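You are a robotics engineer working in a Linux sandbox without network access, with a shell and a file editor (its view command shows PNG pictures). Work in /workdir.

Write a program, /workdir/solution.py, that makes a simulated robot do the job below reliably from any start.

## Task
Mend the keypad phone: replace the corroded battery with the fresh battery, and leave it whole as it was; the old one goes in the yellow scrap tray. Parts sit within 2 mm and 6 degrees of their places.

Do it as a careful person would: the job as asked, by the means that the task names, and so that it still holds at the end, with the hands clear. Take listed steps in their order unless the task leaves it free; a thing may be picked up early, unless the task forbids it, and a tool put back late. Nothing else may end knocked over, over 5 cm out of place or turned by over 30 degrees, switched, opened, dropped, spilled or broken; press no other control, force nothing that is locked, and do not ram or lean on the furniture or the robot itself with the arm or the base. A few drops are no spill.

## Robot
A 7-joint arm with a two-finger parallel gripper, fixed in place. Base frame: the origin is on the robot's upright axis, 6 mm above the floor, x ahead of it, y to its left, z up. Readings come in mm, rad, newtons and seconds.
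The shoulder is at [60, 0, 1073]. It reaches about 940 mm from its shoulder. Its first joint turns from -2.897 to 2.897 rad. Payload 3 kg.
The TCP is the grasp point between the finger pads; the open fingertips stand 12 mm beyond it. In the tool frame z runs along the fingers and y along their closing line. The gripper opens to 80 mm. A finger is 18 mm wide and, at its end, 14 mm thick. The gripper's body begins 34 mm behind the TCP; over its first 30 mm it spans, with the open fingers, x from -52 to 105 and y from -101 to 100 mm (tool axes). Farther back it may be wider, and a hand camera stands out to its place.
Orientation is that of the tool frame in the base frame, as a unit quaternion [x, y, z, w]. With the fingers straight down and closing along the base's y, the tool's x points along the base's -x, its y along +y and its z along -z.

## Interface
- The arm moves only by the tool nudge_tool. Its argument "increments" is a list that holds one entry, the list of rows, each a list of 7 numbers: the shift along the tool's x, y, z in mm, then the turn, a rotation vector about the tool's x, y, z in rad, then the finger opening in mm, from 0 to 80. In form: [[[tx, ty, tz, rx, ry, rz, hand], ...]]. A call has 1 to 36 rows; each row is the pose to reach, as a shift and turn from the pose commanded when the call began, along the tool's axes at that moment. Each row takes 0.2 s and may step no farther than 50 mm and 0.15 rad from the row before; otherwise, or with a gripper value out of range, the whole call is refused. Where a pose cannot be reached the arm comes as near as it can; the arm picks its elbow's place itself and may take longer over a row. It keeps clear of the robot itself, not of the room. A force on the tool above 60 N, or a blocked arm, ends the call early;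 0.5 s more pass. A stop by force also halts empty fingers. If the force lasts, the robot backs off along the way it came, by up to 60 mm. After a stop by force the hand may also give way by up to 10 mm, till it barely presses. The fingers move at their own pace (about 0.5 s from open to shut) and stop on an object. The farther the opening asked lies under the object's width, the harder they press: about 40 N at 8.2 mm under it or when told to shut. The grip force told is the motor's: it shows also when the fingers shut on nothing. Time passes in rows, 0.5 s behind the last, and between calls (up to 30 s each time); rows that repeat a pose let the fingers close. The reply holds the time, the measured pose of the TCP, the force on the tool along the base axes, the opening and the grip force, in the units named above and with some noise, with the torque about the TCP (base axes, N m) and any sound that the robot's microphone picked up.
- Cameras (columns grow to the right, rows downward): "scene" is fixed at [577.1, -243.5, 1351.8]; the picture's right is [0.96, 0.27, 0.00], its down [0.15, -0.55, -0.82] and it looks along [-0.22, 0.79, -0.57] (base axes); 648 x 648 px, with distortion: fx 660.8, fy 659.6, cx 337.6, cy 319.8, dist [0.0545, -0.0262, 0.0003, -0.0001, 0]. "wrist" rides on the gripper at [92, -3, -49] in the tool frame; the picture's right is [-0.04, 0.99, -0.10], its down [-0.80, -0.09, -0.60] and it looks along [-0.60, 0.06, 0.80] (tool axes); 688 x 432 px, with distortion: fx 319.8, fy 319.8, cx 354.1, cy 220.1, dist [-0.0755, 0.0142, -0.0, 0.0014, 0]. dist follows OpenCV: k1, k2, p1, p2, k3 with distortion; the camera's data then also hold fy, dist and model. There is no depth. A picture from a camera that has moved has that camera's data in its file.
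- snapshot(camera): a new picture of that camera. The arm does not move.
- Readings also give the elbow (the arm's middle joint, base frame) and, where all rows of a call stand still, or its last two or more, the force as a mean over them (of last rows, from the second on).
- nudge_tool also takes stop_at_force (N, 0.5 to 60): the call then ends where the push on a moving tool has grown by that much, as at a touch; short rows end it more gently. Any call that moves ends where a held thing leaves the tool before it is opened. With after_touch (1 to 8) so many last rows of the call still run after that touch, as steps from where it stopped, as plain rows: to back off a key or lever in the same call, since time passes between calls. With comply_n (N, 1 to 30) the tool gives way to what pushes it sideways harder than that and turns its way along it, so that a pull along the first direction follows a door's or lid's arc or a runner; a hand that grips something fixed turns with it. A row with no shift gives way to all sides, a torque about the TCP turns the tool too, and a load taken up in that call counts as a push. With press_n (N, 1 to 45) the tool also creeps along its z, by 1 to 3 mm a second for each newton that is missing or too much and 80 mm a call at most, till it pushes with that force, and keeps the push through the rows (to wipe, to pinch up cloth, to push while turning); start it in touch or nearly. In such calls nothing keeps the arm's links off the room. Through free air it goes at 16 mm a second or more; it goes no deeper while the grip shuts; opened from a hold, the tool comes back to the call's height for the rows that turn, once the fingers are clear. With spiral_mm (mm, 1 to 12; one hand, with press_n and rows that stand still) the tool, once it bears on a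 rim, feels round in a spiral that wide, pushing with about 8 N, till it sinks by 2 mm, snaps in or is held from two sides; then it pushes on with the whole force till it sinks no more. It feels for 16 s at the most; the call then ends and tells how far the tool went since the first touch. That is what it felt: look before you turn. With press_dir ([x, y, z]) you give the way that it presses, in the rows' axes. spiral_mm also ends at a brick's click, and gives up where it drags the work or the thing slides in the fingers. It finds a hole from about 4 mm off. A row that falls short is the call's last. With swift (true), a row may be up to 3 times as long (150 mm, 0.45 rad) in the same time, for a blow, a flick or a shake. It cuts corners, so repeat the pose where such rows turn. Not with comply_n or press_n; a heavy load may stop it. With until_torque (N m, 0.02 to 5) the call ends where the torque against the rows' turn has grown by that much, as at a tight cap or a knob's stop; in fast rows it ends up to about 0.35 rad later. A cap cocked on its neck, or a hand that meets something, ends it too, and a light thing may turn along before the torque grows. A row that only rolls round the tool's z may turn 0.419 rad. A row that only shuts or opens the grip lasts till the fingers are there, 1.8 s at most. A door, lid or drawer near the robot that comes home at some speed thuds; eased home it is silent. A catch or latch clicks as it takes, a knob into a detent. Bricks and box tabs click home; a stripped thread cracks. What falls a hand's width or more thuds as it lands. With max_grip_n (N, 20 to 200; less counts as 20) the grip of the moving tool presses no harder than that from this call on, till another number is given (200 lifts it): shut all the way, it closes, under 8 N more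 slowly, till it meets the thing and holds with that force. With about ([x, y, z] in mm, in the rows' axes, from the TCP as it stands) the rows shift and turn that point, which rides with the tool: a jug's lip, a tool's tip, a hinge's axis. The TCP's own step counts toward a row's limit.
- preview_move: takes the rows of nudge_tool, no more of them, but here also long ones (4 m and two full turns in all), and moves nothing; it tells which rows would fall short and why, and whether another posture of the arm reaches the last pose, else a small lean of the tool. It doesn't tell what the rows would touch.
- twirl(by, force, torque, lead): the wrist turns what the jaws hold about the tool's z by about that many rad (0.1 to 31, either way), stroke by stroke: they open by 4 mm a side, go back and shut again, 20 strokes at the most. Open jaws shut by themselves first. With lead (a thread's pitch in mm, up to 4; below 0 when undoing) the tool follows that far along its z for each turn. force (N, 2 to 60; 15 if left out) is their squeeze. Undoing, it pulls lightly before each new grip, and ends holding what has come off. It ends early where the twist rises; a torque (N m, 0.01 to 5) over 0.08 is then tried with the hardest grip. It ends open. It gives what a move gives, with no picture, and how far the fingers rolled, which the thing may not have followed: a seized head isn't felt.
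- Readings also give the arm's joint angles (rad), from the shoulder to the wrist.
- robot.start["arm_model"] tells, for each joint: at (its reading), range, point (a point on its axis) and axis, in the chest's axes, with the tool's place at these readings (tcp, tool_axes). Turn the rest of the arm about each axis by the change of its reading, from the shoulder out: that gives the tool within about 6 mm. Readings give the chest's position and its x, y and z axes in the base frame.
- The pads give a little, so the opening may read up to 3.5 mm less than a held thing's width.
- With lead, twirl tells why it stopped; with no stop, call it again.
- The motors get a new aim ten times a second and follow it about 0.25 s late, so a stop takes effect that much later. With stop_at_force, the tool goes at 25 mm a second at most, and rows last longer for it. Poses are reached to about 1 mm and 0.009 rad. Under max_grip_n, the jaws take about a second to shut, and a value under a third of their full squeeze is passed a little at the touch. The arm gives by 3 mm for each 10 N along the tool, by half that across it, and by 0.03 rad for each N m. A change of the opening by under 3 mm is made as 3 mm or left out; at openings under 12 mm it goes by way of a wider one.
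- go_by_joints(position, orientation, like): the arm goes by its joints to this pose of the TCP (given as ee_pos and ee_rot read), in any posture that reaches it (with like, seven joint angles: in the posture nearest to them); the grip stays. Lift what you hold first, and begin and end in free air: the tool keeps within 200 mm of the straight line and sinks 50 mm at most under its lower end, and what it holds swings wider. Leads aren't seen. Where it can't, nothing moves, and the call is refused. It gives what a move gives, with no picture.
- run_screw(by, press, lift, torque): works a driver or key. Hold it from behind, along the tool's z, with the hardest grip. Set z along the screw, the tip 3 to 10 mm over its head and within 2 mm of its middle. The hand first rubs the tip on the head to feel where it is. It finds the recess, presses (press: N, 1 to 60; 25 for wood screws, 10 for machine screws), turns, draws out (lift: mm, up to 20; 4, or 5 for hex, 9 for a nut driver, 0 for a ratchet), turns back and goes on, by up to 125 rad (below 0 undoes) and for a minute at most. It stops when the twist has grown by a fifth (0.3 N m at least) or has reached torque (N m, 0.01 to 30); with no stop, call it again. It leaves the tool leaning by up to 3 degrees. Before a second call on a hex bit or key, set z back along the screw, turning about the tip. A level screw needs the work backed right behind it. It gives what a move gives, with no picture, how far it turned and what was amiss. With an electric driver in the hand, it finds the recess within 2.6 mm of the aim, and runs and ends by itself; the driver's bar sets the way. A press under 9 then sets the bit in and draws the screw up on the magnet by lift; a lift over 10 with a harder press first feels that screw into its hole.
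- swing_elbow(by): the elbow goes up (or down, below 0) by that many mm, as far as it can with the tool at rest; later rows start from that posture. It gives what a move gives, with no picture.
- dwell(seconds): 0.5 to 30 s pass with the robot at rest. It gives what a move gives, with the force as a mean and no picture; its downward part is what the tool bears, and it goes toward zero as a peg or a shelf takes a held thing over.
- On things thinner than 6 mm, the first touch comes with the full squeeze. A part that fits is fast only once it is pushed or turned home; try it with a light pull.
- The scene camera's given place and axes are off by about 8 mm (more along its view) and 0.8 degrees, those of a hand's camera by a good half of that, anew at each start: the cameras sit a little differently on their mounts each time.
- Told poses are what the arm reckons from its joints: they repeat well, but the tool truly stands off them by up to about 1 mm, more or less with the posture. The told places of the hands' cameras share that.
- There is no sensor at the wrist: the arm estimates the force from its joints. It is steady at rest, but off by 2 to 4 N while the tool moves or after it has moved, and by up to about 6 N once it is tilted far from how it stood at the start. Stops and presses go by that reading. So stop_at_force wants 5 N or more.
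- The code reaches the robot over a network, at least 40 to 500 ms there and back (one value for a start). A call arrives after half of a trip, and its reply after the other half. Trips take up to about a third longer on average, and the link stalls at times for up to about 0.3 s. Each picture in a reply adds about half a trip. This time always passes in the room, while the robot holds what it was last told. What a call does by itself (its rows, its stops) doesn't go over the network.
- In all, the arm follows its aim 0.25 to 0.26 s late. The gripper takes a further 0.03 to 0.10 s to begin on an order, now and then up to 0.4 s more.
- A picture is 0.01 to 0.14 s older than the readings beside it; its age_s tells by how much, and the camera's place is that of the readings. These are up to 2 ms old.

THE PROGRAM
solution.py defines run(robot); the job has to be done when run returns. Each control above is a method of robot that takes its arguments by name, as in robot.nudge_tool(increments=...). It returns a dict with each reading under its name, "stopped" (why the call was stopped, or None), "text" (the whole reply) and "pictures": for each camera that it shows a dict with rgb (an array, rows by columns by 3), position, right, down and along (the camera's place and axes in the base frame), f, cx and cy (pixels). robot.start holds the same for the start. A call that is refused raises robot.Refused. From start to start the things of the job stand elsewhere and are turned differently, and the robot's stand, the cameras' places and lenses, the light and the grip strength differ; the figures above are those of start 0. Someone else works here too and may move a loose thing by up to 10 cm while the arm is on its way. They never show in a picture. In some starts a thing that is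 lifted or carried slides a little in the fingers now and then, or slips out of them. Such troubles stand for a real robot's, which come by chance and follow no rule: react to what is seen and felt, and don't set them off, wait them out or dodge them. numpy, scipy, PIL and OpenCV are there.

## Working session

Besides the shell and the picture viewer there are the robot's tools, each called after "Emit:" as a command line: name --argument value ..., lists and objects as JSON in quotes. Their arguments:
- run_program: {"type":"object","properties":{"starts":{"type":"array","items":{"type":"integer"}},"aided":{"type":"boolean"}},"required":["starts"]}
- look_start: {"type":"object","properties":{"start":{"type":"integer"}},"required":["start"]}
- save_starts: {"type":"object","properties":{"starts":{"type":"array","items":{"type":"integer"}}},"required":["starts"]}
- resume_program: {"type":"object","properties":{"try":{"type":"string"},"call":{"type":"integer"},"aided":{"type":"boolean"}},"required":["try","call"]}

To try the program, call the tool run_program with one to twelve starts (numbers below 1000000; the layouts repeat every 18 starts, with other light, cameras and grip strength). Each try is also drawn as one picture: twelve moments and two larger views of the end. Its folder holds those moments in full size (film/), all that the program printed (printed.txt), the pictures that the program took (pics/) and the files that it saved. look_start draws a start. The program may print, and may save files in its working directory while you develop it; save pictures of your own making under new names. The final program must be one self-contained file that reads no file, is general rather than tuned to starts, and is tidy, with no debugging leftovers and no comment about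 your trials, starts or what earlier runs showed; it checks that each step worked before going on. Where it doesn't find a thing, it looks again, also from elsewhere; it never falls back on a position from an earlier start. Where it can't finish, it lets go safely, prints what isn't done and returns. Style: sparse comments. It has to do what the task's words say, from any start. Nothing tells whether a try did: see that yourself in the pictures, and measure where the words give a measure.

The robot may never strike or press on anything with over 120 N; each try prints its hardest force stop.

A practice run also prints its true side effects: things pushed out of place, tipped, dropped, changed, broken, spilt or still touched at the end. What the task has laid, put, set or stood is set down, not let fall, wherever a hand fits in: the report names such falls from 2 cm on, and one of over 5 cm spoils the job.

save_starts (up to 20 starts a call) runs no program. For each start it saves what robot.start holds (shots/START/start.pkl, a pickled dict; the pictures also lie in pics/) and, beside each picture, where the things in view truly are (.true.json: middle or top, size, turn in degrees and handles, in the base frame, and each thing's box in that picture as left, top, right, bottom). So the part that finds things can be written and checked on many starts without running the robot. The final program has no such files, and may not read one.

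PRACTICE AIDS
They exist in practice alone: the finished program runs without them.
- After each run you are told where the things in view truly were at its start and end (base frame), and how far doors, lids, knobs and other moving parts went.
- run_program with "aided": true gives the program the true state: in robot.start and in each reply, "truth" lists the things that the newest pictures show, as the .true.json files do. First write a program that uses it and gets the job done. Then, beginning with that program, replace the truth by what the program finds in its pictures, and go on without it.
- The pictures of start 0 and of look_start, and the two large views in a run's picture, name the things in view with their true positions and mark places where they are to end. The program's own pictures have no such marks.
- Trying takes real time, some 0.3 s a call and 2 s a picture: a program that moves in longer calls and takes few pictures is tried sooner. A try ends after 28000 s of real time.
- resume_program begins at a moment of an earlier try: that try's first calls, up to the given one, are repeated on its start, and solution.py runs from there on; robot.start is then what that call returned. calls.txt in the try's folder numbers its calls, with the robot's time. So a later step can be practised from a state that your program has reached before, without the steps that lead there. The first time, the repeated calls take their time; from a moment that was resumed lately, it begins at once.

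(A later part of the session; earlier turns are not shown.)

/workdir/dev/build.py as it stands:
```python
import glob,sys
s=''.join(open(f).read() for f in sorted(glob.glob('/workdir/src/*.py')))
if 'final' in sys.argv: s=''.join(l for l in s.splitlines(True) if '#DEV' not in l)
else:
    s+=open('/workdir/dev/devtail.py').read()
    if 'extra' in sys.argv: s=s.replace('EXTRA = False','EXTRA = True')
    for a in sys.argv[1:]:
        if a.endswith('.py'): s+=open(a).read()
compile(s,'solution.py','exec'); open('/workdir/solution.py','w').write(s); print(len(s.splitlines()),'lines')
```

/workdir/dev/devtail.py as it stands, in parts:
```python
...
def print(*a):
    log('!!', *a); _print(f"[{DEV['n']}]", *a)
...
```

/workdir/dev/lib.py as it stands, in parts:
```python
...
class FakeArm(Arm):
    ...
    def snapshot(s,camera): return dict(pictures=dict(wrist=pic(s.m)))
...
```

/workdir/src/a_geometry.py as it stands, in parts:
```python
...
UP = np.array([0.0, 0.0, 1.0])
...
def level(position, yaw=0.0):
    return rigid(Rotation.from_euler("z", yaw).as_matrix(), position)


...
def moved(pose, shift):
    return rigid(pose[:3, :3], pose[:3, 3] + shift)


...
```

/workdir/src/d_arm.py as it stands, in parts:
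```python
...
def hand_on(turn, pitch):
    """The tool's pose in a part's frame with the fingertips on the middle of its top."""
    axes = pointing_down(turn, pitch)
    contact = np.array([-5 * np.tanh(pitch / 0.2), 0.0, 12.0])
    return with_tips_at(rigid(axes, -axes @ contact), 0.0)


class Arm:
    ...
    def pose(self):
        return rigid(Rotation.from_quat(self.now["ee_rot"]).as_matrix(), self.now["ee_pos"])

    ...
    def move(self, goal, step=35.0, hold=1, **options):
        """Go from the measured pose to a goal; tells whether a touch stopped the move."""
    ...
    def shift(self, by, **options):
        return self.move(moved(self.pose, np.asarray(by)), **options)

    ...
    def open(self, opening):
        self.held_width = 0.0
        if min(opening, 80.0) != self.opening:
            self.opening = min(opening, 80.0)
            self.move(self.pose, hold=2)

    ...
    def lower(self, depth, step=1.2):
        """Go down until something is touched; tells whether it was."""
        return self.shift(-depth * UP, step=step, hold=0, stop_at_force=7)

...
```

Emit:
run_program --starts '[17,18,19,20,21,22,23,24,25,26,27,28]' --aided true

```text
start 17: the program ran to its end; ended at 309 s after 209 calls; force stops 0; side effects: none; picture: runs/023_start17/film.png
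truly, at the start (base frame, mm): fresh battery middle [254.0, 745.0, 757.0], turned 133.0 degrees; red keypad phone middle [381.0, 610.0, 763.0], turned -40.0 degrees; battery cover middle [370.0, 619.0, 766.0], turned -40.0 degrees; scrap top [504.0, 475.0, 743.0], turned -45.0 degrees; yellow scrap tray middle [504.0, 475.0, 752.0], turned -45.0 degrees
truly, at the end (base frame, mm): red keypad phone middle [381.0, 610.0, 763.0], turned -40.0 degrees; battery cover middle [370.0, 619.0, 766.0], turned -40.0 degrees; corroded battery middle [491.0, 503.0, 746.0], turned -48.0 degrees; scrap top [504.0, 475.0, 743.0], turned -45.0 degrees; yellow scrap tray middle [504.0, 475.0, 752.0], turned -45.0 degrees; leaflet middle [566.0, 745.0, 872.0], turned -25.0 degrees; battery rest middle [250.0, 746.0, 747.0], turned -53.0 degrees
[209] The phone is mended.
calls 209 pics 50 cpu 12

start 18: the program ran to its end; ended at 266 s after 187 calls; force stops 0; side effects: none; picture: runs/023_start18/film.png
truly, at the start (base frame, mm): fresh battery middle [299.0, 505.0, 753.0], turned -53.0 degrees; red keypad phone middle [436.0, 491.0, 758.0], turned -52.0 degrees; battery cover middle [427.0, 502.0, 762.0], turned -52.0 degrees; scrap top [570.0, 325.0, 738.0], turned -47.0 degrees; battery rest middle [300.0, 500.0, 742.0], turned -54.0 degrees; yellow scrap tray middle [570.0, 325.0, 747.0], turned -47.0 degrees; leaflet middle [662.0, 529.0, 867.0], turned -48.0 degrees; eye cup middle [557.0, 110.0, 744.0], turned -101.0 degrees
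truly, at the end (base frame, mm): red keypad phone middle [436.0, 491.0, 758.0], turned -52.0 degrees; battery cover middle [427.0, 502.0, 762.0], turned -51.0 degrees; corroded battery middle [569.0, 327.0, 741.0], turned -50.0 degrees; scrap top [570.0, 325.0, 738.0], turned -47.0 degrees; battery rest middle [300.0, 500.0, 742.0], turned -54.0 degrees; leaflet middle [662.0, 529.0, 867.0], turned -48.0 degrees; yellow scrap tray middle [570.0, 325.0, 747.0], turned -47.0 degrees; eye cup middle [557.0, 110.0, 744.0], turned -101.0 degrees
[187] The phone is mended.
calls 187 pics 42 cpu 8

start 19: the program ran to its end; ended at 383 s after 231 calls; force stops 0; side effects: none; picture: runs/023_start19/film.png
truly, at the start (base frame, mm): fresh battery middle [201.0, 851.0, 754.0], turned -42.0 degrees; red keypad phone middle [277.0, 631.0, 762.0], turned -39.0 degrees; battery cover middle [265.0, 641.0, 766.0], turned -39.0 degrees; scrap top [443.0, 489.0, 741.0], turned -37.0 degrees
truly, at the end (base frame, mm): red keypad phone middle [277.0, 631.0, 762.0], turned -39.0 degrees; battery cover middle [265.0, 641.0, 766.0], turned -39.0 degrees; corroded battery middle [440.0, 490.0, 743.0], turned -40.0 degrees; scrap top [443.0, 489.0, 741.0], turned -37.0 degrees; yellow scrap tray middle [443.0, 489.0, 749.0], turned -37.0 degrees; battery rest middle [199.0, 849.0, 744.0], turned -29.0 degrees; leaflet middle [488.0, 848.0, 869.0], turned -35.0 degrees
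[231] The phone is mended.
calls 231 pics 47 cpu 9

start 20: the program ran to its end; ended at 286 s after 190 calls; force stops 0; side effects: none; picture: runs/023_start20/film.png
truly, at the start (base frame, mm): fresh battery middle [839.0, -310.0, 754.0], turned 157.0 degrees; red keypad phone middle [696.0, -407.0, 760.0], turned -141.0 degrees; battery cover middle [707.0, -398.0, 764.0], turned -141.0 degrees; scrap top [527.0, -501.0, 740.0], turned -152.0 degrees; eye cup middle [319.0, -612.0, 745.0], turned 168.0 degrees; stop collar middle [163.0, -674.0, 743.0], turned -108.0 degrees; eye cup middle [243.0, -690.0, 745.0], turned -119.0 degrees
truly, at the end (base frame, mm): red keypad phone middle [696.0, -407.0, 760.0], turned -141.0 degrees; battery cover middle [707.0, -398.0, 764.0], turned -141.0 degrees; corroded battery middle [527.0, -499.0, 742.0], turned -150.0 degrees; scrap top [528.0, -501.0, 740.0], turned -152.0 degrees; yellow scrap tray middle [528.0, -501.0, 748.0], turned -152.0 degrees; battery rest middle [837.0, -309.0, 744.0], turned -170.0 degrees; leaflet middle [746.0, -653.0, 869.0], turned -140.0 degrees
[190] The phone is mended.
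calls 190 pics 42 cpu 8

start 21: the program ran to its end; ended at 266 s after 181 calls; force stops 0; side effects: none; picture: runs/023_start21/film.png
truly, at the start (base frame, mm): fresh battery middle [53.0, 694.0, 763.0], turned 100.0 degrees; red keypad phone middle [217.0, 635.0, 770.0], turned -44.0 degrees; battery cover middle [207.0, 644.0, 773.0], turned -44.0 degrees; scrap top [348.0, 461.0, 750.0], turned -57.0 degrees; battery rest middle [50.0, 699.0, 753.0], turned -83.0 degrees
truly, at the end (base frame, mm): red keypad phone middle [217.0, 635.0, 770.0], turned -44.0 degrees; battery cover middle [207.0, 644.0, 773.0], turned -44.0 degrees; corroded battery middle [345.0, 462.0, 753.0], turned -30.0 degrees; scrap top [348.0, 461.0, 750.0], turned -57.0 degrees; battery rest middle [50.0, 699.0, 753.0], turned -83.0 degrees; leaflet middle [297.0, 795.0, 879.0], turned -39.0 degrees; yellow scrap tray middle [348.0, 461.0, 759.0], turned -57.0 degrees
[181] The phone is mended.
calls 181 pics 42 cpu 9

start 22: the program ran to its end; ended at 231 s after 176 calls; force stops 0; side effects: none; picture: runs/023_start22/film.png
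truly, at the start (base frame, mm): fresh battery middle [182.0, 770.0, 751.0], turned -47.0 degrees; red keypad phone middle [330.0, 639.0, 758.0], turned -43.0 degrees; battery cover middle [320.0, 649.0, 761.0], turned -43.0 degrees; scrap top [446.0, 493.0, 737.0], turned -38.0 degrees; eye cup middle [554.0, 282.0, 742.0], turned -40.0 degrees; eye cup middle [636.0, 174.0, 742.0], turned -62.0 degrees; optical head middle [653.0, 334.0, 806.0], turned -24.0 degrees; stop collar middle [710.0, 134.0, 740.0], turned -29.0 degrees; yellow scrap tray middle [446.0, 493.0, 745.0], turned -38.0 degrees
truly, at the end (base frame, mm): red keypad phone middle [330.0, 639.0, 758.0], turned -43.0 degrees; battery cover middle [320.0, 649.0, 761.0], turned -42.0 degrees; corroded battery middle [446.0, 495.0, 740.0], turned -40.0 degrees; scrap top [446.0, 493.0, 737.0], turned -38.0 degrees; yellow scrap tray middle [446.0, 493.0, 745.0], turned -38.0 degrees; battery rest middle [184.0, 765.0, 741.0], turned -40.0 degrees; leaflet middle [478.0, 844.0, 866.0], turned -27.0 degrees
[176] The phone is mended.
calls 176 pics 42 cpu 8

start 23: the program ran to its end; ended at 221 s after 177 calls; force stops 0; side effects: none; picture: runs/023_start23/film.png
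truly, at the start (base frame, mm): fresh battery middle [393.0, 574.0, 760.0], turned -22.0 degrees; red keypad phone middle [275.0, 702.0, 767.0], turned -41.0 degrees; battery cover middle [264.0, 711.0, 770.0], turned -41.0 degrees; scrap top [55.0, 772.0, 747.0], turned -67.0 degrees; yellow scrap tray middle [55.0, 772.0, 755.0], turned -67.0 degrees
truly, at the end (base frame, mm): red keypad phone middle [275.0, 702.0, 767.0], turned -41.0 degrees; battery cover middle [264.0, 711.0, 770.0], turned -41.0 degrees; corroded battery middle [53.0, 772.0, 749.0], turned -40.0 degrees; scrap top [55.0, 772.0, 747.0], turned -67.0 degrees; battery rest middle [397.0, 577.0, 750.0], turned -26.0 degrees; yellow scrap tray middle [55.0, 772.0, 755.0], turned -67.0 degrees; leaflet middle [503.0, 821.0, 875.0], turned -54.0 degrees
[177] The phone is mended.
calls 177 pics 42 cpu 8

start 24: the program ran to its end; ended at 265 s after 183 calls; force stops 0; side effects: none; picture: runs/023_start24/film.png
truly, at the start (base frame, mm): fresh battery middle [38.0, 675.0, 750.0], turned -24.0 degrees; red keypad phone middle [276.0, 645.0, 757.0], turned -42.0 degrees; battery cover middle [265.0, 654.0, 761.0], turned -42.0 degrees; scrap top [421.0, 485.0, 737.0], turned -54.0 degrees; yellow scrap tray middle [421.0, 485.0, 746.0], turned -54.0 degrees; eye cup middle [503.0, 249.0, 742.0], turned -64.0 degrees; eye cup middle [550.0, 189.0, 742.0], turned -20.0 degrees; optical head middle [706.0, 337.0, 798.0], turned -4.0 degrees; stop collar middle [675.0, 176.0, 741.0], turned -54.0 degrees
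truly, at the end (base frame, mm): red keypad phone middle [276.0, 645.0, 757.0], turned -42.0 degrees; battery cover middle [265.0, 654.0, 761.0], turned -42.0 degrees; corroded battery middle [420.0, 487.0, 740.0], turned -50.0 degrees; scrap top [421.0, 485.0, 737.0], turned -54.0 degrees; battery rest middle [39.0, 680.0, 740.0], turned -40.0 degrees; yellow scrap tray middle [421.0, 485.0, 746.0], turned -54.0 degrees; leaflet middle [517.0, 840.0, 866.0], turned -37.0 degrees
[183] The phone is mended.
calls 183 pics 42 cpu 8

start 25: the program ran to its end; ended at 255 s after 189 calls; force stops 0; side effects: none; picture: runs/023_start25/film.png
truly, at the start (base frame, mm): fresh battery middle [599.0, 395.0, 763.0], turned 115.0 degrees; red keypad phone middle [470.0, 558.0, 772.0], turned -51.0 degrees; battery cover middle [460.0, 570.0, 776.0], turned -51.0 degrees; scrap top [305.0, 671.0, 750.0], turned 131.0 degrees; eye cup middle [664.0, 180.0, 755.0], turned -30.0 degrees; eye cup middle [728.0, 73.0, 755.0], turned -86.0 degrees; optical head middle [772.0, 167.0, 818.0], turned -47.0 degrees; stop collar middle [774.0, 11.0, 753.0], turned -12.0 degrees; battery rest middle [601.0, 391.0, 753.0], turned 110.0 degrees
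truly, at the end (base frame, mm): red keypad phone middle [470.0, 558.0, 772.0], turned -51.0 degrees; battery cover middle [460.0, 570.0, 776.0], turned -51.0 degrees; corroded battery middle [305.0, 673.0, 753.0], turned -50.0 degrees; scrap top [305.0, 672.0, 750.0], turned 131.0 degrees; yellow scrap tray middle [305.0, 672.0, 759.0], turned 131.0 degrees; battery rest middle [601.0, 391.0, 753.0], turned 110.0 degrees; leaflet middle [721.0, 621.0, 879.0], turned -52.0 degrees
[189] The phone is mended.
calls 189 pics 42 cpu 8

start 26: the program ran to its end; ended at 243 s after 184 calls; force stops 0; side effects: none; picture: runs/023_start26/film.png
truly, at the start (base frame, mm): fresh battery middle [454.0, 589.0, 761.0], turned 145.0 degrees; red keypad phone middle [285.0, 712.0, 768.0], turned -38.0 degrees; battery cover middle [274.0, 721.0, 771.0], turned -38.0 degrees; scrap top [96.0, 742.0, 748.0], turned -14.0 degrees; eye cup middle [506.0, 363.0, 753.0], turned -74.0 degrees; stop collar middle [669.0, 242.0, 751.0], turned -45.0 degrees; eye cup middle [673.0, 334.0, 753.0], turned 5.0 degrees; optical head middle [724.0, 442.0, 809.0], turned -81.0 degrees; battery rest middle [455.0, 584.0, 751.0], turned -50.0 degrees
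truly, at the end (base frame, mm): red keypad phone middle [285.0, 712.0, 768.0], turned -38.0 degrees; battery cover middle [274.0, 721.0, 771.0], turned -38.0 degrees; corroded battery middle [93.0, 744.0, 750.0], turned -40.0 degrees; scrap top [96.0, 742.0, 748.0], turned -14.0 degrees; yellow scrap tray middle [96.0, 742.0, 757.0], turned -14.0 degrees; leaflet middle [462.0, 865.0, 876.0], turned -49.0 degrees; battery rest middle [455.0, 584.0, 751.0], turned -50.0 degrees
[184] The phone is mended.
calls 184 pics 42 cpu 8

start 27: the program ran to its end; ended at 240 s after 187 calls; force stops 0; side effects: none; picture: runs/023_start27/film.png
truly, at the start (base frame, mm): fresh battery middle [41.0, 552.0, 754.0], turned 107.0 degrees; red keypad phone middle [270.0, 558.0, 762.0], turned -40.0 degrees; battery cover middle [259.0, 567.0, 765.0], turned -40.0 degrees; scrap top [433.0, 403.0, 741.0], turned -44.0 degrees; eye cup middle [481.0, 236.0, 745.0], turned -29.0 degrees; eye cup middle [573.0, 190.0, 745.0], turned -43.0 degrees; optical head middle [678.0, 289.0, 810.0], turned -45.0 degrees; yellow scrap tray middle [433.0, 403.0, 750.0], turned -44.0 degrees; stop collar middle [669.0, 43.0, 744.0], turned -83.0 degrees
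truly, at the end (base frame, mm): red keypad phone middle [270.0, 558.0, 762.0], turned -40.0 degrees; battery cover middle [259.0, 567.0, 765.0], turned -41.0 degrees; corroded battery middle [430.0, 403.0, 744.0], turned -100.0 degrees; scrap top [433.0, 403.0, 741.0], turned -44.0 degrees; leaflet middle [394.0, 668.0, 870.0], turned -42.0 degrees; battery rest middle [39.0, 557.0, 744.0], turned -58.0 degrees; yellow scrap tray middle [433.0, 403.0, 750.0], turned -44.0 degrees
[187] The phone is mended.
calls 187 pics 42 cpu 9

start 28: the program ran to its end; ended at 235 s after 183 calls; force stops 0; side effects: none; picture: runs/023_start28/film.png
truly, at the start (base frame, mm): fresh battery middle [266.0, 663.0, 751.0], turned 86.0 degrees; red keypad phone middle [349.0, 532.0, 758.0], turned -46.0 degrees; battery cover middle [338.0, 543.0, 761.0], turned -46.0 degrees; scrap top [468.0, 372.0, 737.0], turned -27.0 degrees; eye cup middle [503.0, 153.0, 742.0], turned -101.0 degrees; eye cup middle [631.0, 127.0, 742.0], turned -77.0 degrees; optical head middle [704.0, 221.0, 807.0], turned -22.0 degrees; stop collar middle [670.0, 6.0, 741.0], turned -55.0 degrees; yellow scrap tray middle [468.0, 372.0, 746.0], turned -27.0 degrees; focus arm middle [811.0, 120.0, 769.0], turned -37.0 degrees
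truly, at the end (base frame, mm): red keypad phone middle [349.0, 532.0, 758.0], turned -46.0 degrees; battery cover middle [338.0, 543.0, 761.0], turned -46.0 degrees; corroded battery middle [466.0, 374.0, 740.0], turned -60.0 degrees; scrap top [468.0, 372.0, 737.0], turned -27.0 degrees; battery rest middle [263.0, 660.0, 741.0], turned -66.0 degrees; yellow scrap tray middle [468.0, 372.0, 746.0], turned -27.0 degrees; leaflet middle [481.0, 683.0, 866.0], turned -42.0 degrees
[183] The phone is mended.
calls 183 pics 42 cpu 9
```

```bash
cd /workdir/dev && for d in ../runs/02[123]_*; do sed -n '/scrap_old/,/fit_fresh/p' $d/log.txt | grep 'pull' | head -1 | sed 's/  */ /g' | cut -c1-70; done | awk '{print $0}' | tr '\n' ';' | cut -c1-2200; python3 data.py 2 1.1 023_start27:1,2 023_start28:1,3
```

```text
[116/p20] pull [-0.32 -0.29 -1.11] [0. 0.3 0.6] None;[69/p18] pull [-0.35 0.14 -0.63] [-0.2 0. 1.5] None;[72/p18] pull [-0.48 -0.18 -1.03] [0.3 0.1 1.7] None;[72/p18] pull [-0.22 0.21 -2. ] [ 0.1 -0.1 0.6] None;[73/p18] pull [ 0.27 0.6 -1.21] [0.1 0.1 1.5] None;[72/p18] pull [ 0.2 0.81 -2.46] [0. 0. 0.] None;[73/p18] pull [-0.22 -0.05 -1.92] [ 0. -0.1 0.2] None;[72/p18] pull [ 0.36 1.07 -4.32] [0. 0. 0.] None;[72/p18] pull [-0.08 0.2 -1.61] [-0.3 -0.1 0.6] None;[72/p18] pull [ 0.08 0.17 -1.59] [-0.2 -0.1 0.5] None;[73/p18] pull [-0.03 0.06 -2.18] [ 0.2 -0.2 0.8] None;[107/p18] pull [ 0.19 0.12 -0.17] [-0.2 -0.4 1.5] None;[57/p16] pull [ 0.83 0.05 -0.39] [-0.1 -0.1 1.7] None;[61/p16] pull [-0.18 0.84 -2.21] [0. 0. 0.] None;[60/p16] pull [ 0.15 0.53 -0.62] [0. 0. 2.1] None;[61/p16] pull [ 0.44 0.47 -1.36] [-0.1 -0.2 1.6] None;[60/p16] pull [-0.01 0.63 -2.14] [0. 0. 0.] None;[62/p16] pull [ 0.23 0.25 -2.17] [ 0. -0.1 0. ] None;[60/p16] pull [ 0.27 -0.28 -1.57] [-0.2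 -0.1 0.8] None;[56/p16] pull [-0.54 0.52 -1.83] [-0.1 0.1 0.1] None;[60/p16] pull [ 2.02 -1.37 0.57] [0.3 0.1 2.2] None;[56/p16] pull [-0.17 -0.02 -0.51] [-0.3 0. 1.5] None;[60/p16] pull [ 0.35 0.37 -2.62] [0. 0. 0.] None;[83/p17] pull [-0.13 0.49 -1.09] [-0.1 -0.3 1.2] None;[59/p16] pull [ 0.13 -0.73 -1.07] [0. 0.2 1.5] None;[57/p16] pull [-0.2 0.53 -1.33] [0.1 0.2 0.9] None;[59/p16] pull [ 0.12 0.59 -2.37] [0. 0. 0.] None;[56/p16] pull [-0.48 -0.35 -0.98] [-0.3 -0.3 0.4] None;[59/p16] pull [ 0. 0.18 -2.03] [-0.1 -0.1 0.2] None;[61/p16] pull [ 0.06 0.06 -1.59] [ 0. -0.1 0.4] None;[60/p16] pull [-0.03 0.17 -1.52] [ 0.2 -0.2 0.7] None;[61/p16] pull [-0.12 -0.37 -1.39] [0. 0.1 2.1] None;[61/p16] pull [ 0.26 0.57 -2.56] [0. 0. 0.] None;
```

View /workdir/pics/m.png

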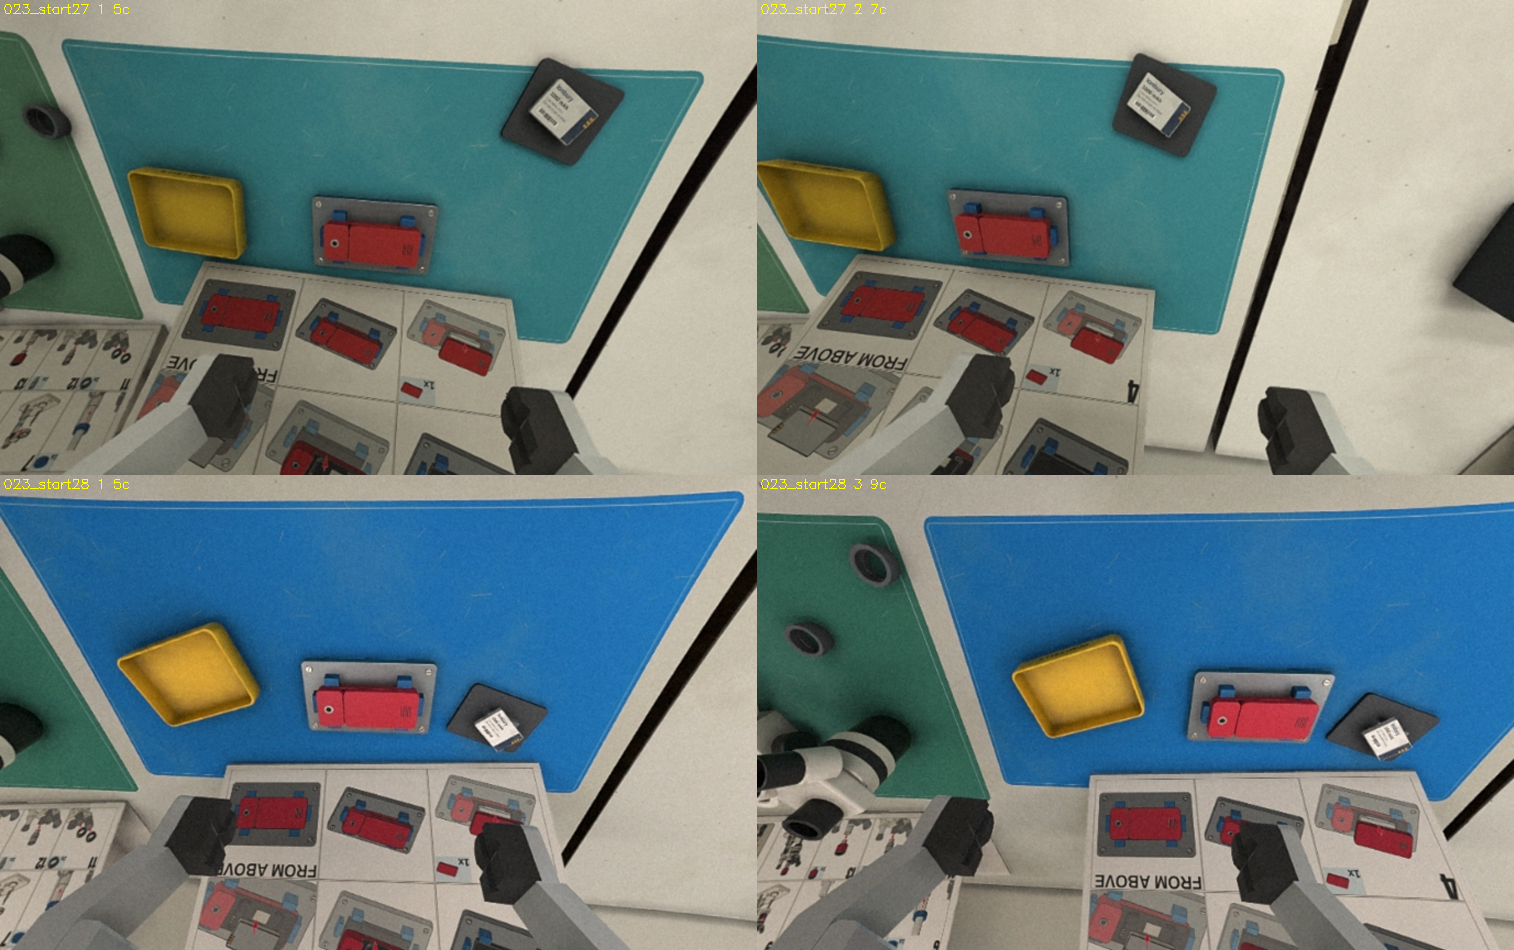

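Emit:
run_program --starts '[29,30,31,32,33,34,35,36,37,38,39,40]' --aided true

```text
start 29: the program ran to its end; ended at 294 s after 210 calls; force stops 0; side effects: none; picture: runs/024_start29/film.png
truly, at the start (base frame, mm): fresh battery middle [5.0, 716.0, 756.0], turned 168.0 degrees; red keypad phone middle [230.0, 684.0, 763.0], turned -39.0 degrees; battery cover middle [218.0, 694.0, 766.0], turned -39.0 degrees; scrap top [358.0, 568.0, 741.0], turned -30.0 degrees; battery rest middle [9.0, 715.0, 745.0], turned -17.0 degrees
truly, at the end (base frame, mm): red keypad phone middle [230.0, 684.0, 763.0], turned -39.0 degrees; battery cover middle [218.0, 694.0, 766.0], turned -39.0 degrees; corroded battery middle [356.0, 570.0, 744.0], turned -30.0 degrees; scrap top [358.0, 569.0, 741.0], turned -30.0 degrees; yellow scrap tray middle [358.0, 569.0, 749.0], turned -30.0 degrees; battery rest middle [9.0, 715.0, 745.0], turned -17.0 degrees; leaflet middle [423.0, 830.0, 869.0], turned -34.0 degrees
[210] The phone is mended.
calls 210 pics 42 cpu 8

start 30: the program ran to its end; ended at 285 s after 176 calls; force stops 0; side effects: none; picture: runs/024_start30/film.png
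truly, at the start (base frame, mm): fresh battery middle [534.0, 409.0, 757.0], turned 120.0 degrees; red keypad phone middle [410.0, 541.0, 763.0], turned -46.0 degrees; battery cover middle [401.0, 551.0, 767.0], turned -46.0 degrees; scrap top [238.0, 647.0, 744.0], turned -47.0 degrees; eye cup middle [595.0, 143.0, 750.0], turned -84.0 degrees; eye cup middle [655.0, 73.0, 750.0], turned -75.0 degrees; stop collar middle [720.0, 98.0, 747.0], turned -57.0 degrees; optical head middle [794.0, 230.0, 811.0], turned -10.0 degrees; battery rest middle [531.0, 412.0, 747.0], turned -43.0 degrees
truly, at the end (base frame, mm): red keypad phone middle [410.0, 541.0, 763.0], turned -46.0 degrees; battery cover middle [401.0, 551.0, 767.0], turned -46.0 degrees; corroded battery middle [237.0, 648.0, 746.0], turned -50.0 degrees; scrap top [238.0, 647.0, 744.0], turned -47.0 degrees; yellow scrap tray middle [238.0, 647.0, 752.0], turned -47.0 degrees; battery rest middle [531.0, 412.0, 747.0], turned -43.0 degrees; leaflet middle [620.0, 598.0, 873.0], turned -53.0 degrees
[176] The phone is mended.
calls 176 pics 42 cpu 7

start 31: the program ran to its end; ended at 306 s after 190 calls; force stops 0; side effects: none; picture: runs/024_start31/film.png
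truly, at the start (base frame, mm): fresh battery middle [192.0, 612.0, 758.0], turned 136.0 degrees; red keypad phone middle [380.0, 616.0, 765.0], turned -44.0 degrees; battery cover middle [370.0, 626.0, 769.0], turned -44.0 degrees; scrap top [513.0, 451.0, 744.0], turned -39.0 degrees
truly, at the end (base frame, mm): red keypad phone middle [381.0, 616.0, 765.0], turned -44.0 degrees; battery cover middle [370.0, 626.0, 769.0], turned -44.0 degrees; corroded battery middle [511.0, 453.0, 747.0], turned -40.0 degrees; scrap top [513.0, 451.0, 744.0], turned -39.0 degrees; battery rest middle [188.0, 610.0, 748.0], turned -34.0 degrees; yellow scrap tray middle [513.0, 451.0, 753.0], turned -39.0 degrees; leaflet middle [642.0, 789.0, 873.0], turned -38.0 degrees
[190] The phone is mended.
calls 190 pics 42 cpu 7

start 32: the program ran to its end; ended at 243 s after 203 calls; force stops 0; side effects: none; picture: runs/024_start32/film.png
truly, at the start (base frame, mm): fresh battery middle [297.0, 745.0, 765.0], turned -73.0 degrees; red keypad phone middle [418.0, 579.0, 774.0], turned -52.0 degrees; battery cover middle [409.0, 590.0, 777.0], turned -52.0 degrees; scrap top [526.0, 422.0, 752.0], turned -65.0 degrees; yellow scrap tray middle [526.0, 422.0, 761.0], turned -65.0 degrees; eye cup middle [596.0, 219.0, 758.0], turned -78.0 degrees
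truly, at the end (base frame, mm): fresh battery middle [411.0, 588.0, 776.0], turned -52.0 degrees; red keypad phone middle [418.0, 579.0, 774.0], turned -52.0 degrees; battery cover middle [365.0, 566.0, 763.0], turned -52.0 degrees; corroded battery middle [525.0, 424.0, 755.0], turned -40.0 degrees; scrap top [526.0, 422.0, 752.0], turned -65.0 degrees; battery rest middle [298.0, 741.0, 756.0], turned -73.0 degrees; yellow scrap tray middle [526.0, 422.0, 761.0], turned -65.0 degrees; leaflet middle [626.0, 665.0, 881.0], turned -51.0 degrees
[143] Trouble: the part slipped out of the fingers.
[151] Trouble: the cover is out of the hand's reach.
[158] Trouble: the cover is out of the hand's reach.
[165] Trouble: the cover is out of the hand's reach.
[172] Trouble: the cover is out of the hand's reach.
[179] Trouble: the cover is out of the hand's reach.
[186] Trouble: the cover is out of the hand's reach.
[193] Trouble: the cover is out of the hand's reach.
[200] Trouble: the cover is out of the hand's reach.
[203] Not done: closing the phone.
calls 203 pics 61 cpu 11

start 33: the program ran to its end; ended at 237 s after 181 calls; force stops 0; side effects: none; picture: runs/024_start33/film.png
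truly, at the start (base frame, mm): fresh battery middle [259.0, 680.0, 757.0], turned 152.0 degrees; red keypad phone middle [406.0, 608.0, 765.0], turned -48.0 degrees; battery cover middle [396.0, 619.0, 768.0], turned -48.0 degrees; scrap top [533.0, 435.0, 744.0], turned -31.0 degrees; battery rest middle [260.0, 682.0, 747.0], turned -55.0 degrees
truly, at the end (base frame, mm): red keypad phone middle [406.0, 608.0, 765.0], turned -48.0 degrees; battery cover middle [396.0, 619.0, 768.0], turned -46.0 degrees; corroded battery middle [534.0, 437.0, 746.0], turned -60.0 degrees; scrap top [533.0, 435.0, 744.0], turned -31.0 degrees; battery rest middle [260.0, 682.0, 747.0], turned -55.0 degrees; yellow scrap tray middle [533.0, 435.0, 752.0], turned -31.0 degrees; leaflet middle [533.0, 806.0, 873.0], turned -30.0 degrees
[158] Trouble: the part slipped out of the fingers.
[181] The phone is mended.
calls 181 pics 42 cpu 7

start 34: the program ran to its end; ended at 304 s after 211 calls; force stops 0; side effects: none; picture: runs/024_start34/film.png
truly, at the start (base frame, mm): fresh battery middle [144.0, 732.0, 763.0], turned 148.0 degrees; red keypad phone middle [292.0, 761.0, 769.0], turned -41.0 degrees; battery cover middle [281.0, 770.0, 773.0], turned -41.0 degrees; scrap top [432.0, 633.0, 749.0], turned -36.0 degrees; battery rest middle [144.0, 728.0, 752.0], turned -47.0 degrees; yellow scrap tray middle [432.0, 633.0, 757.0], turned -36.0 degrees; eye cup middle [525.0, 362.0, 753.0], turned -38.0 degrees
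truly, at the end (base frame, mm): red keypad phone middle [292.0, 761.0, 769.0], turned -41.0 degrees; battery cover middle [281.0, 770.0, 773.0], turned -40.0 degrees; corroded battery middle [430.0, 634.0, 751.0], turned -40.0 degrees; scrap top [432.0, 633.0, 749.0], turned -36.0 degrees; battery rest middle [144.0, 728.0, 752.0], turned -47.0 degrees; yellow scrap tray middle [432.0, 633.0, 757.0], turned -36.0 degrees; leaflet middle [417.0, 988.0, 877.0], turned -52.0 degrees
[211] The phone is mended.
calls 211 pics 46 cpu 9

start 35: the program ran to its end; ended at 402 s after 259 calls; force stops 0; side effects: none; picture: runs/024_start35/film.png
truly, at the start (base frame, mm): fresh battery middle [254.0, 745.0, 757.0], turned 133.0 degrees; red keypad phone middle [381.0, 610.0, 763.0], turned -40.0 degrees; battery cover middle [370.0, 619.0, 766.0], turned -40.0 degrees; scrap top [504.0, 475.0, 743.0], turned -45.0 degrees; yellow scrap tray middle [504.0, 475.0, 752.0], turned -45.0 degrees
truly, at the end (base frame, mm): fresh battery middle [373.0, 617.0, 765.0], turned -40.0 degrees; red keypad phone middle [381.0, 610.0, 763.0], turned -40.0 degrees; battery cover middle [360.0, 522.0, 743.0], turned -40.0 degrees; corroded battery middle [502.0, 477.0, 746.0], turned -50.0 degrees; scrap top [504.0, 475.0, 743.0], turned -45.0 degrees; battery rest middle [250.0, 746.0, 747.0], turned -53.0 degrees; yellow scrap tray middle [504.0, 475.0, 752.0], turned -45.0 degrees; leaflet middle [566.0, 745.0, 872.0], turned -25.0 degrees
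[160] Trouble: the cover has moved.
[171] Trouble: a finger finds no room beside the cover.
[183] Trouble: a finger finds no room beside the cover.
[195] Trouble: a finger finds no room beside the cover.
[207] Trouble: a finger finds no room beside the cover.
[219] Trouble: a finger finds no room beside the cover.
[231] Trouble: a finger finds no room beside the cover.
[243] Trouble: a finger finds no room beside the cover.
[255] Trouble: a finger finds no room beside the cover.
[259] Not done: closing the phone.
calls 259 pics 73 cpu 12

start 36: the program ran to its end; ended at 104 s after 95 calls; force stops 0; side effects: none; picture: runs/024_start36/film.png
truly, at the start (base frame, mm): fresh battery middle [299.0, 505.0, 753.0], turned -53.0 degrees; red keypad phone middle [436.0, 491.0, 758.0], turned -52.0 degrees; battery cover middle [427.0, 502.0, 762.0], turned -52.0 degrees; scrap top [570.0, 325.0, 738.0], turned -47.0 degrees; battery rest middle [300.0, 500.0, 742.0], turned -54.0 degrees
truly, at the end (base frame, mm): fresh battery middle [299.0, 505.0, 753.0], turned -53.0 degrees; red keypad phone middle [436.0, 491.0, 758.0], turned -52.0 degrees; battery cover middle [396.0, 464.0, 749.0], turned -52.0 degrees; corroded battery middle [430.0, 499.0, 761.0], turned -52.0 degrees; scrap top [570.0, 325.0, 738.0], turned -47.0 degrees; battery rest middle [300.0, 500.0, 742.0], turned -54.0 degrees; yellow scrap tray middle [570.0, 325.0, 747.0], turned -47.0 degrees; leaflet middle [662.0, 529.0, 867.0], turned -48.0 degrees; eye cup middle [557.0, 110.0, 744.0], turned -101.0 degrees
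[35] Trouble: the part slipped out of the fingers.
[43] Trouble: the cover is out of the hand's reach.
[50] Trouble: the cover is out of the hand's reach.
[57] Trouble: the cover is out of the hand's reach.
[64] Trouble: the cover is out of the hand's reach.
[71] Trouble: the cover is out of the hand's reach.
[78] Trouble: the cover is out of the hand's reach.
[85] Trouble: the cover is out of the hand's reach.
[92] Trouble: the cover is out of the hand's reach.
[95] Not done: taking off the cover, putting the corroded battery in the scrap tray, fitting the fresh battery, closing the phone.
calls 95 pics 36 cpu 6

start 37: the program ran to its end; ended at 380 s after 223 calls; force stops 0; side effects: none; picture: runs/024_start37/film.png
truly, at the start (base frame, mm): fresh battery middle [201.0, 851.0, 754.0], turned -42.0 degrees; red keypad phone middle [277.0, 631.0, 762.0], turned -39.0 degrees; battery cover middle [265.0, 641.0, 766.0], turned -39.0 degrees; scrap top [443.0, 489.0, 741.0], turned -37.0 degrees
truly, at the end (base frame, mm): red keypad phone middle [277.0, 631.0, 762.0], turned -39.0 degrees; battery cover middle [265.0, 641.0, 766.0], turned -39.0 degrees; corroded battery middle [441.0, 490.0, 743.0], turned -40.0 degrees; scrap top [443.0, 489.0, 741.0], turned -37.0 degrees; yellow scrap tray middle [443.0, 489.0, 749.0], turned -37.0 degrees; battery rest middle [199.0, 849.0, 744.0], turned -29.0 degrees; leaflet middle [488.0, 848.0, 869.0], turned -35.0 degrees; eye cup middle [499.0, 317.0, 745.0], turned -52.0 degrees
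[223] The phone is mended.
calls 223 pics 47 cpu 9

start 38: the program ran to its end; ended at 256 s after 183 calls; force stops 0; side effects: none; picture: runs/024_start38/film.png
truly, at the start (base frame, mm): fresh battery middle [839.0, -310.0, 754.0], turned 157.0 degrees; red keypad phone middle [696.0, -407.0, 760.0], turned -141.0 degrees; battery cover middle [707.0, -398.0, 764.0], turned -141.0 degrees; scrap top [527.0, -501.0, 740.0], turned -152.0 degrees
truly, at the end (base frame, mm): red keypad phone middle [696.0, -407.0, 760.0], turned -141.0 degrees; battery cover middle [707.0, -398.0, 764.0], turned -140.0 degrees; corroded battery middle [529.0, -501.0, 742.0], turned -150.0 degrees; scrap top [527.0, -501.0, 740.0], turned -152.0 degrees; battery rest middle [837.0, -309.0, 744.0], turned -170.0 degrees; yellow scrap tray middle [527.0, -501.0, 748.0], turned -152.0 degrees; leaflet middle [746.0, -653.0, 869.0], turned -140.0 degrees
[183] The phone is mended.
calls 183 pics 42 cpu 7

start 39: the program ran to its end; ended at 263 s after 213 calls; force stops 0; side effects: none; picture: runs/024_start39/film.png
truly, at the start (base frame, mm): fresh battery middle [53.0, 694.0, 763.0], turned 100.0 degrees; red keypad phone middle [217.0, 635.0, 770.0], turned -44.0 degrees; battery cover middle [207.0, 644.0, 773.0], turned -44.0 degrees; scrap top [348.0, 461.0, 750.0], turned -57.0 degrees; yellow scrap tray middle [348.0, 461.0, 759.0], turned -57.0 degrees; battery rest middle [50.0, 699.0, 753.0], turned -83.0 degrees
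truly, at the end (base frame, mm): red keypad phone middle [217.0, 635.0, 770.0], turned -44.0 degrees; battery cover middle [207.0, 644.0, 773.0], turned -44.0 degrees; corroded battery middle [347.0, 461.0, 753.0], turned -30.0 degrees; scrap top [348.0, 461.0, 750.0], turned -57.0 degrees; battery rest middle [50.0, 699.0, 753.0], turned -83.0 degrees; leaflet middle [297.0, 795.0, 879.0], turned -39.0 degrees; yellow scrap tray middle [348.0, 461.0, 759.0], turned -57.0 degrees
[100] Trouble: the part slipped out of the fingers.
[213] The phone is mended.
calls 213 pics 46 cpu 9

start 40: the program ran to its end; ended at 218 s after 173 calls; force stops 0; side effects: none; picture: runs/024_start40/film.png
truly, at the start (base frame, mm): fresh battery middle [182.0, 770.0, 751.0], turned -47.0 degrees; red keypad phone middle [330.0, 639.0, 758.0], turned -43.0 degrees; battery cover middle [320.0, 649.0, 761.0], turned -43.0 degrees; scrap top [446.0, 493.0, 737.0], turned -38.0 degrees; eye cup middle [554.0, 282.0, 742.0], turned -40.0 degrees; optical head middle [653.0, 334.0, 806.0], turned -24.0 degrees; yellow scrap tray middle [446.0, 493.0, 745.0], turned -38.0 degrees; eye cup middle [636.0, 174.0, 742.0], turned -62.0 degrees
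truly, at the end (base frame, mm): red keypad phone middle [330.0, 639.0, 758.0], turned -43.0 degrees; battery cover middle [320.0, 649.0, 761.0], turned -43.0 degrees; corroded battery middle [444.0, 493.0, 740.0], turned -40.0 degrees; scrap top [446.0, 493.0, 737.0], turned -38.0 degrees; yellow scrap tray middle [446.0, 493.0, 745.0], turned -38.0 degrees; battery rest middle [183.0, 765.0, 741.0], turned -40.0 degrees; leaflet middle [478.0, 845.0, 866.0], turned -27.0 degrees
[173] The phone is mended.
calls 173 pics 42 cpu 8
```

```bash
cd /workdir/dev && f(){ grep -v 'cand' ../runs/024_start$1/log.txt | awk -F'[[/]' -v a=$2 -v b=$3 '$2>=a && $2<=b' | sed 's/  */ /g' | cut -c1-125; }; echo 32; f 32 140 151; echo 36; f 36 30 43; echo 35; f 35 157 171; grep -h '^\[1\(69\|7[01]\)\]' ../runs/024_start35/moves.txt | cut -c1-200; echo 33; f 33 148 181;  grep -h '^\[1\(5[6-9]\)\]' ../runs/024_start33/moves.txt | cut -c1-200; python3 data.py 3 0.75 024_start32:37,38 024_start36:12,13 024_start35:42,43,44 024_start33:39,40
```

```text
32
[141/p35] grip 46.4 47.3 37.5
[143/p35] !! Trouble: the part slipped out of the fingers.
[144/p35] == close_phone 183.9
[147/p36] match cover 1 [363.7 564.6 767.4 128.4 29.6] 1.0 0.9
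[151/p38] match cover 3 [363.5 564.9 767.2 -51.7 29.4] 0.89 0.89
[151/p38] match cover 3 [363.5 564.9 767.2 -51.7 29.4] 0.89 0.89
[151/p38] located cover [363.5 564.9 767.2 -51.7 29.4] ('truth', [-1.5, -1.1, -10.8], -52.0, 30)
[151/p38] off seat [ -8.64 -51.45 -13.99 29.21 -0.57 -0.07]
[151/p38] grasp cover [180. -15.] inf 231.82 -9.68
[151/p38] !! Trouble: the cover is out of the hand's reach.
36
[30/p9] heard pop
[30/p9] pull [ 0.78 -1.48 -3.16] [ 0.4 -0.6 2.8] pop
[31/p9] pull [ 1.47 0.14 -1.78] [ 0. -0.4 4.4] None
[33/p10] head [-0.17 0.06 0.2 0. 0. -0.03] 0.71
[35/p10] !! Trouble: the part slipped out of the fingers.
[36/p10] == take_off_cover 45.0
[39/p11] match cover 1 [397.3 463. 765.8 -53.2 23.8] 0.7 0.94
[43/p13] match cover 3 [393.4 462.4 752.2 -51.5 31.3] 0.91 0.88
[43/p13] match cover 3 [393.4 462.4 752.2 -51.5 31.3] 0.91 0.88
[43/p13] located cover [393.4 462.4 752.2 -51.5 31.3] ('truth', [-2.6, -1.6, -12.8], -52.0, 32)
[43/p13] grasp cover [180. -15.] inf 205.2 -13.46
[43/p13] !! Trouble: the cover is out of the hand's reach.
35
[158/p38] match cover 3 [301. 536.1 747.1 -40. 0. ] 1.0 0.97
[158/p38] match cover 3 [301. 536.1 747.1 -40. 0. ] 1.0 0.97
[158/p38] located cover [301. 536.1 747.1 -40. 0. ] ('truth', [-0.0, 0.1, 1.1], -40.0, 0)
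[158/p38] off seat [ 0.43 -107.85 -22.58 0. 0. 0.02]
[158/p38] grasp cover [180. 0.] 0.0 203.75 18.44
[160/p39] still there [ 0. 0. 0. 0. 0. -0.] 0.0
[160/p39] !! Trouble: the cover has moved.
[161/p39] == close_phone 230.6
[163/p40] match cover 1 [359.9 521.7 747.7 139.9 0. ] 1.0 0.92
[167/p42] match cover 3 [360.2 521.7 746.8 -40. 0. ] 1.0 0.96
[167/p42] match cover 3 [360.2 521.7 746.8 -40. 0. ] 1.0 0.96
[167/p42] located cover [360.2 521.7 746.8 -40. 0. ] ('truth', [0.2, -0.3, 0.8], -40.0, 0)
[167/p42] off seat [ 55.01 -80.82 -22.88 0. 0. -0.02]
[167/p42] grasp cover [180. 0.] 0.0 189.89 18.14
[169/p43] still there [ 0.33 0.24 0. 0.09 -0.03 -0.02] 1.0
[171/p43] !! Trouble: a finger finds no room beside the cover.
[170] t240.8 n3 [0.0, 0.0, 0.0, 0.0, 0.0, 0.0, 56.027] {} -> [359.9, 522.2, 793.5] F [-1.11, -0.54, 0.34] w 56.0 g 0.0  
[171] t245.2 n21 [0.514, 0.221, 39.634, 0.0, 0.0, -0.002, 56.027] {'stop_at_force': 8} -> [359.4, 521.8, 760.6] F [-0.9, -1.2, 0.8] w 56.0 g 0.1  stopped in row 19: the force on the tool changed by as
33
[151/p37] in hand [-0. -0.09 0.15 -0.03 0.27 0.16] 0.91
[151/p37] head [-0.19 -0.09 -0.3 0. 0. 0.01] 0.91
[158/p37] !! Trouble: the part slipped out of the fingers.
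[159/p37] == close_phone 205.8
[162/p38] match cover 1 [396. 619.1 773.5 -45.7 0. ] 0.86 0.98
[166/p40] match cover 3 [395.9 619.1 773.1 -45.7 0. ] 0.91 0.99
[166/p40] match cover 3 [395.9 619.1 773.1 -45.7 0. ] 0.91 0.99
[166/p40] located cover [395.9 619.1 773.1 -45.7 0. ] ('truth', [-0.1, 0.1, 0.1], -46.0, 0)
[166/p40] off seat [-0.14 0.2 1.5 0. 0. 2.83]
[174/p40] heard snap
[176/p40] push [-1.09 -1.51 17.23] [0.01 0.42 1.1 ] [ -0.82 -2.48 -10.95]
[177/p40] heard pop
[178/p40] heard snap
[178/p40] == stand_back 231.4
[181/p41] !! The phone is mended.
[156] t202.5 n2 [-0.037, -0.175, 2.071, -0.003, 0.0, 0.007, 0.0] {} -> [396.2, 619.4, 788.8] F [-0.4, 0.2, 0.1] w 45.8 g 36.1  
[157] t203.5 n2 [-0.011, 0.103, 0.27, -0.003, 0.0, -0.0, 0.0] {} -> [396.2, 619.4, 787.4] F [0.4, 0.8, 0.2] w 45.8 g 36.2  
[158] t204.8 n2 [-0.007, 0.108, -1.129, 0.005, 0.003, -0.002, 0.0] {} -> [395.8, 619.7, 788.9] F [0.7, 0.8, -0.3] w 30.1 g 0.1  stopped in row 2: the held thing left the tool; the commanded pose is no
[159] t205.8 n2 [0.02, 0.003, -2.78, 0.0, 0.0, -0.0, 0.0] {} -> [396.1, 619.9, 791.8] F [-0.2, 0.6, -0.5] w 0.0 g 6.9  
```

View /workdir/pics/m.png

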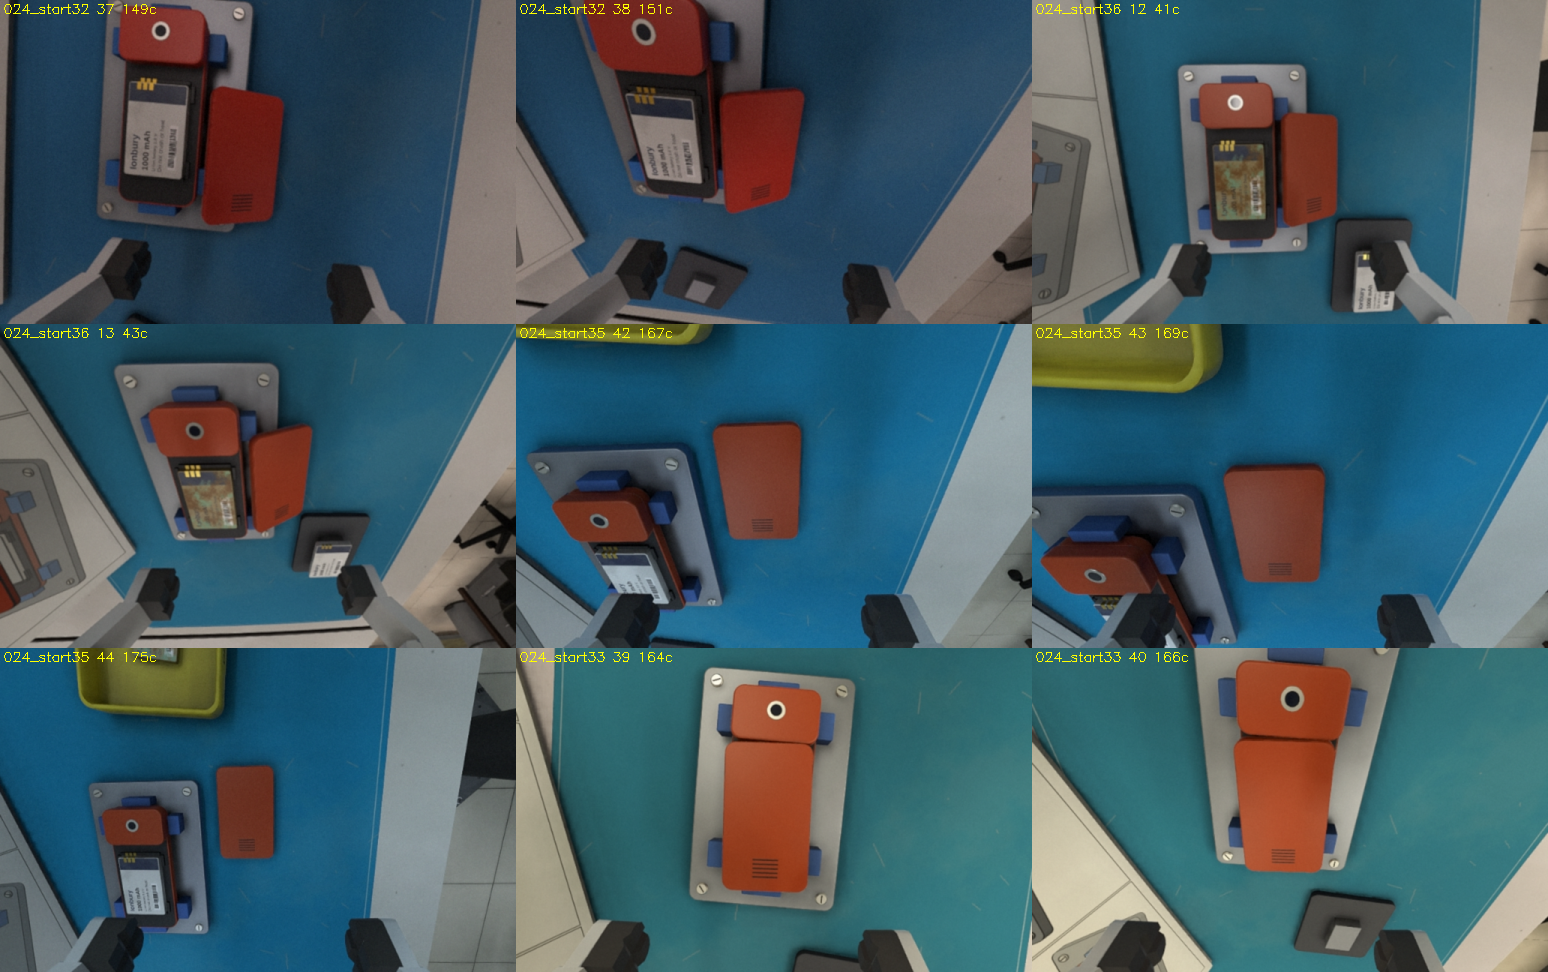

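```bash
cd /workdir/dev && cat > e12.py <<'E'

def run(robot):
    a = Arm.__new__(Arm); a.robot = robot; a.now = robot.start; a.opening = 80.; a.held_width = 0; a.clicked = False
    a.shoulder = np.array([60, 0, 1073.]); a.roll_middle = 0.0
    a.heading = lambda pose: np.arctan2(-pose[0, 1], pose[1, 1])
    a.now = robot.dwell(seconds=0.5)
    cover = level([360.2, 521.7, 746.8], np.radians(-40))
    a.open(0)
    a.move(moved(cover @ hand_on(np.pi, 0), 6 * UP), step=8)
    for f in (4, 10):
        print(a.lower(12), a.now['stopped'], a.now['ee_pos'])
        a.shift(-f / 2.1 * UP, hold=2); print(a.force, a.now['ee_pos'])
        for k in range(3):
            a.shift(-8 * cover[:3, 1], step=2, hold=2); print(a.force, a.now['ee_pos'])
        a.shift(12 * UP)
        r = robot.snapshot(camera='wrist')
        print([(x['centre'], x['yaw']) for x in r['truth'] if x['name'] == 'battery cover'])
E
python3 build.py e12.py
```

```text
1367 lines
```

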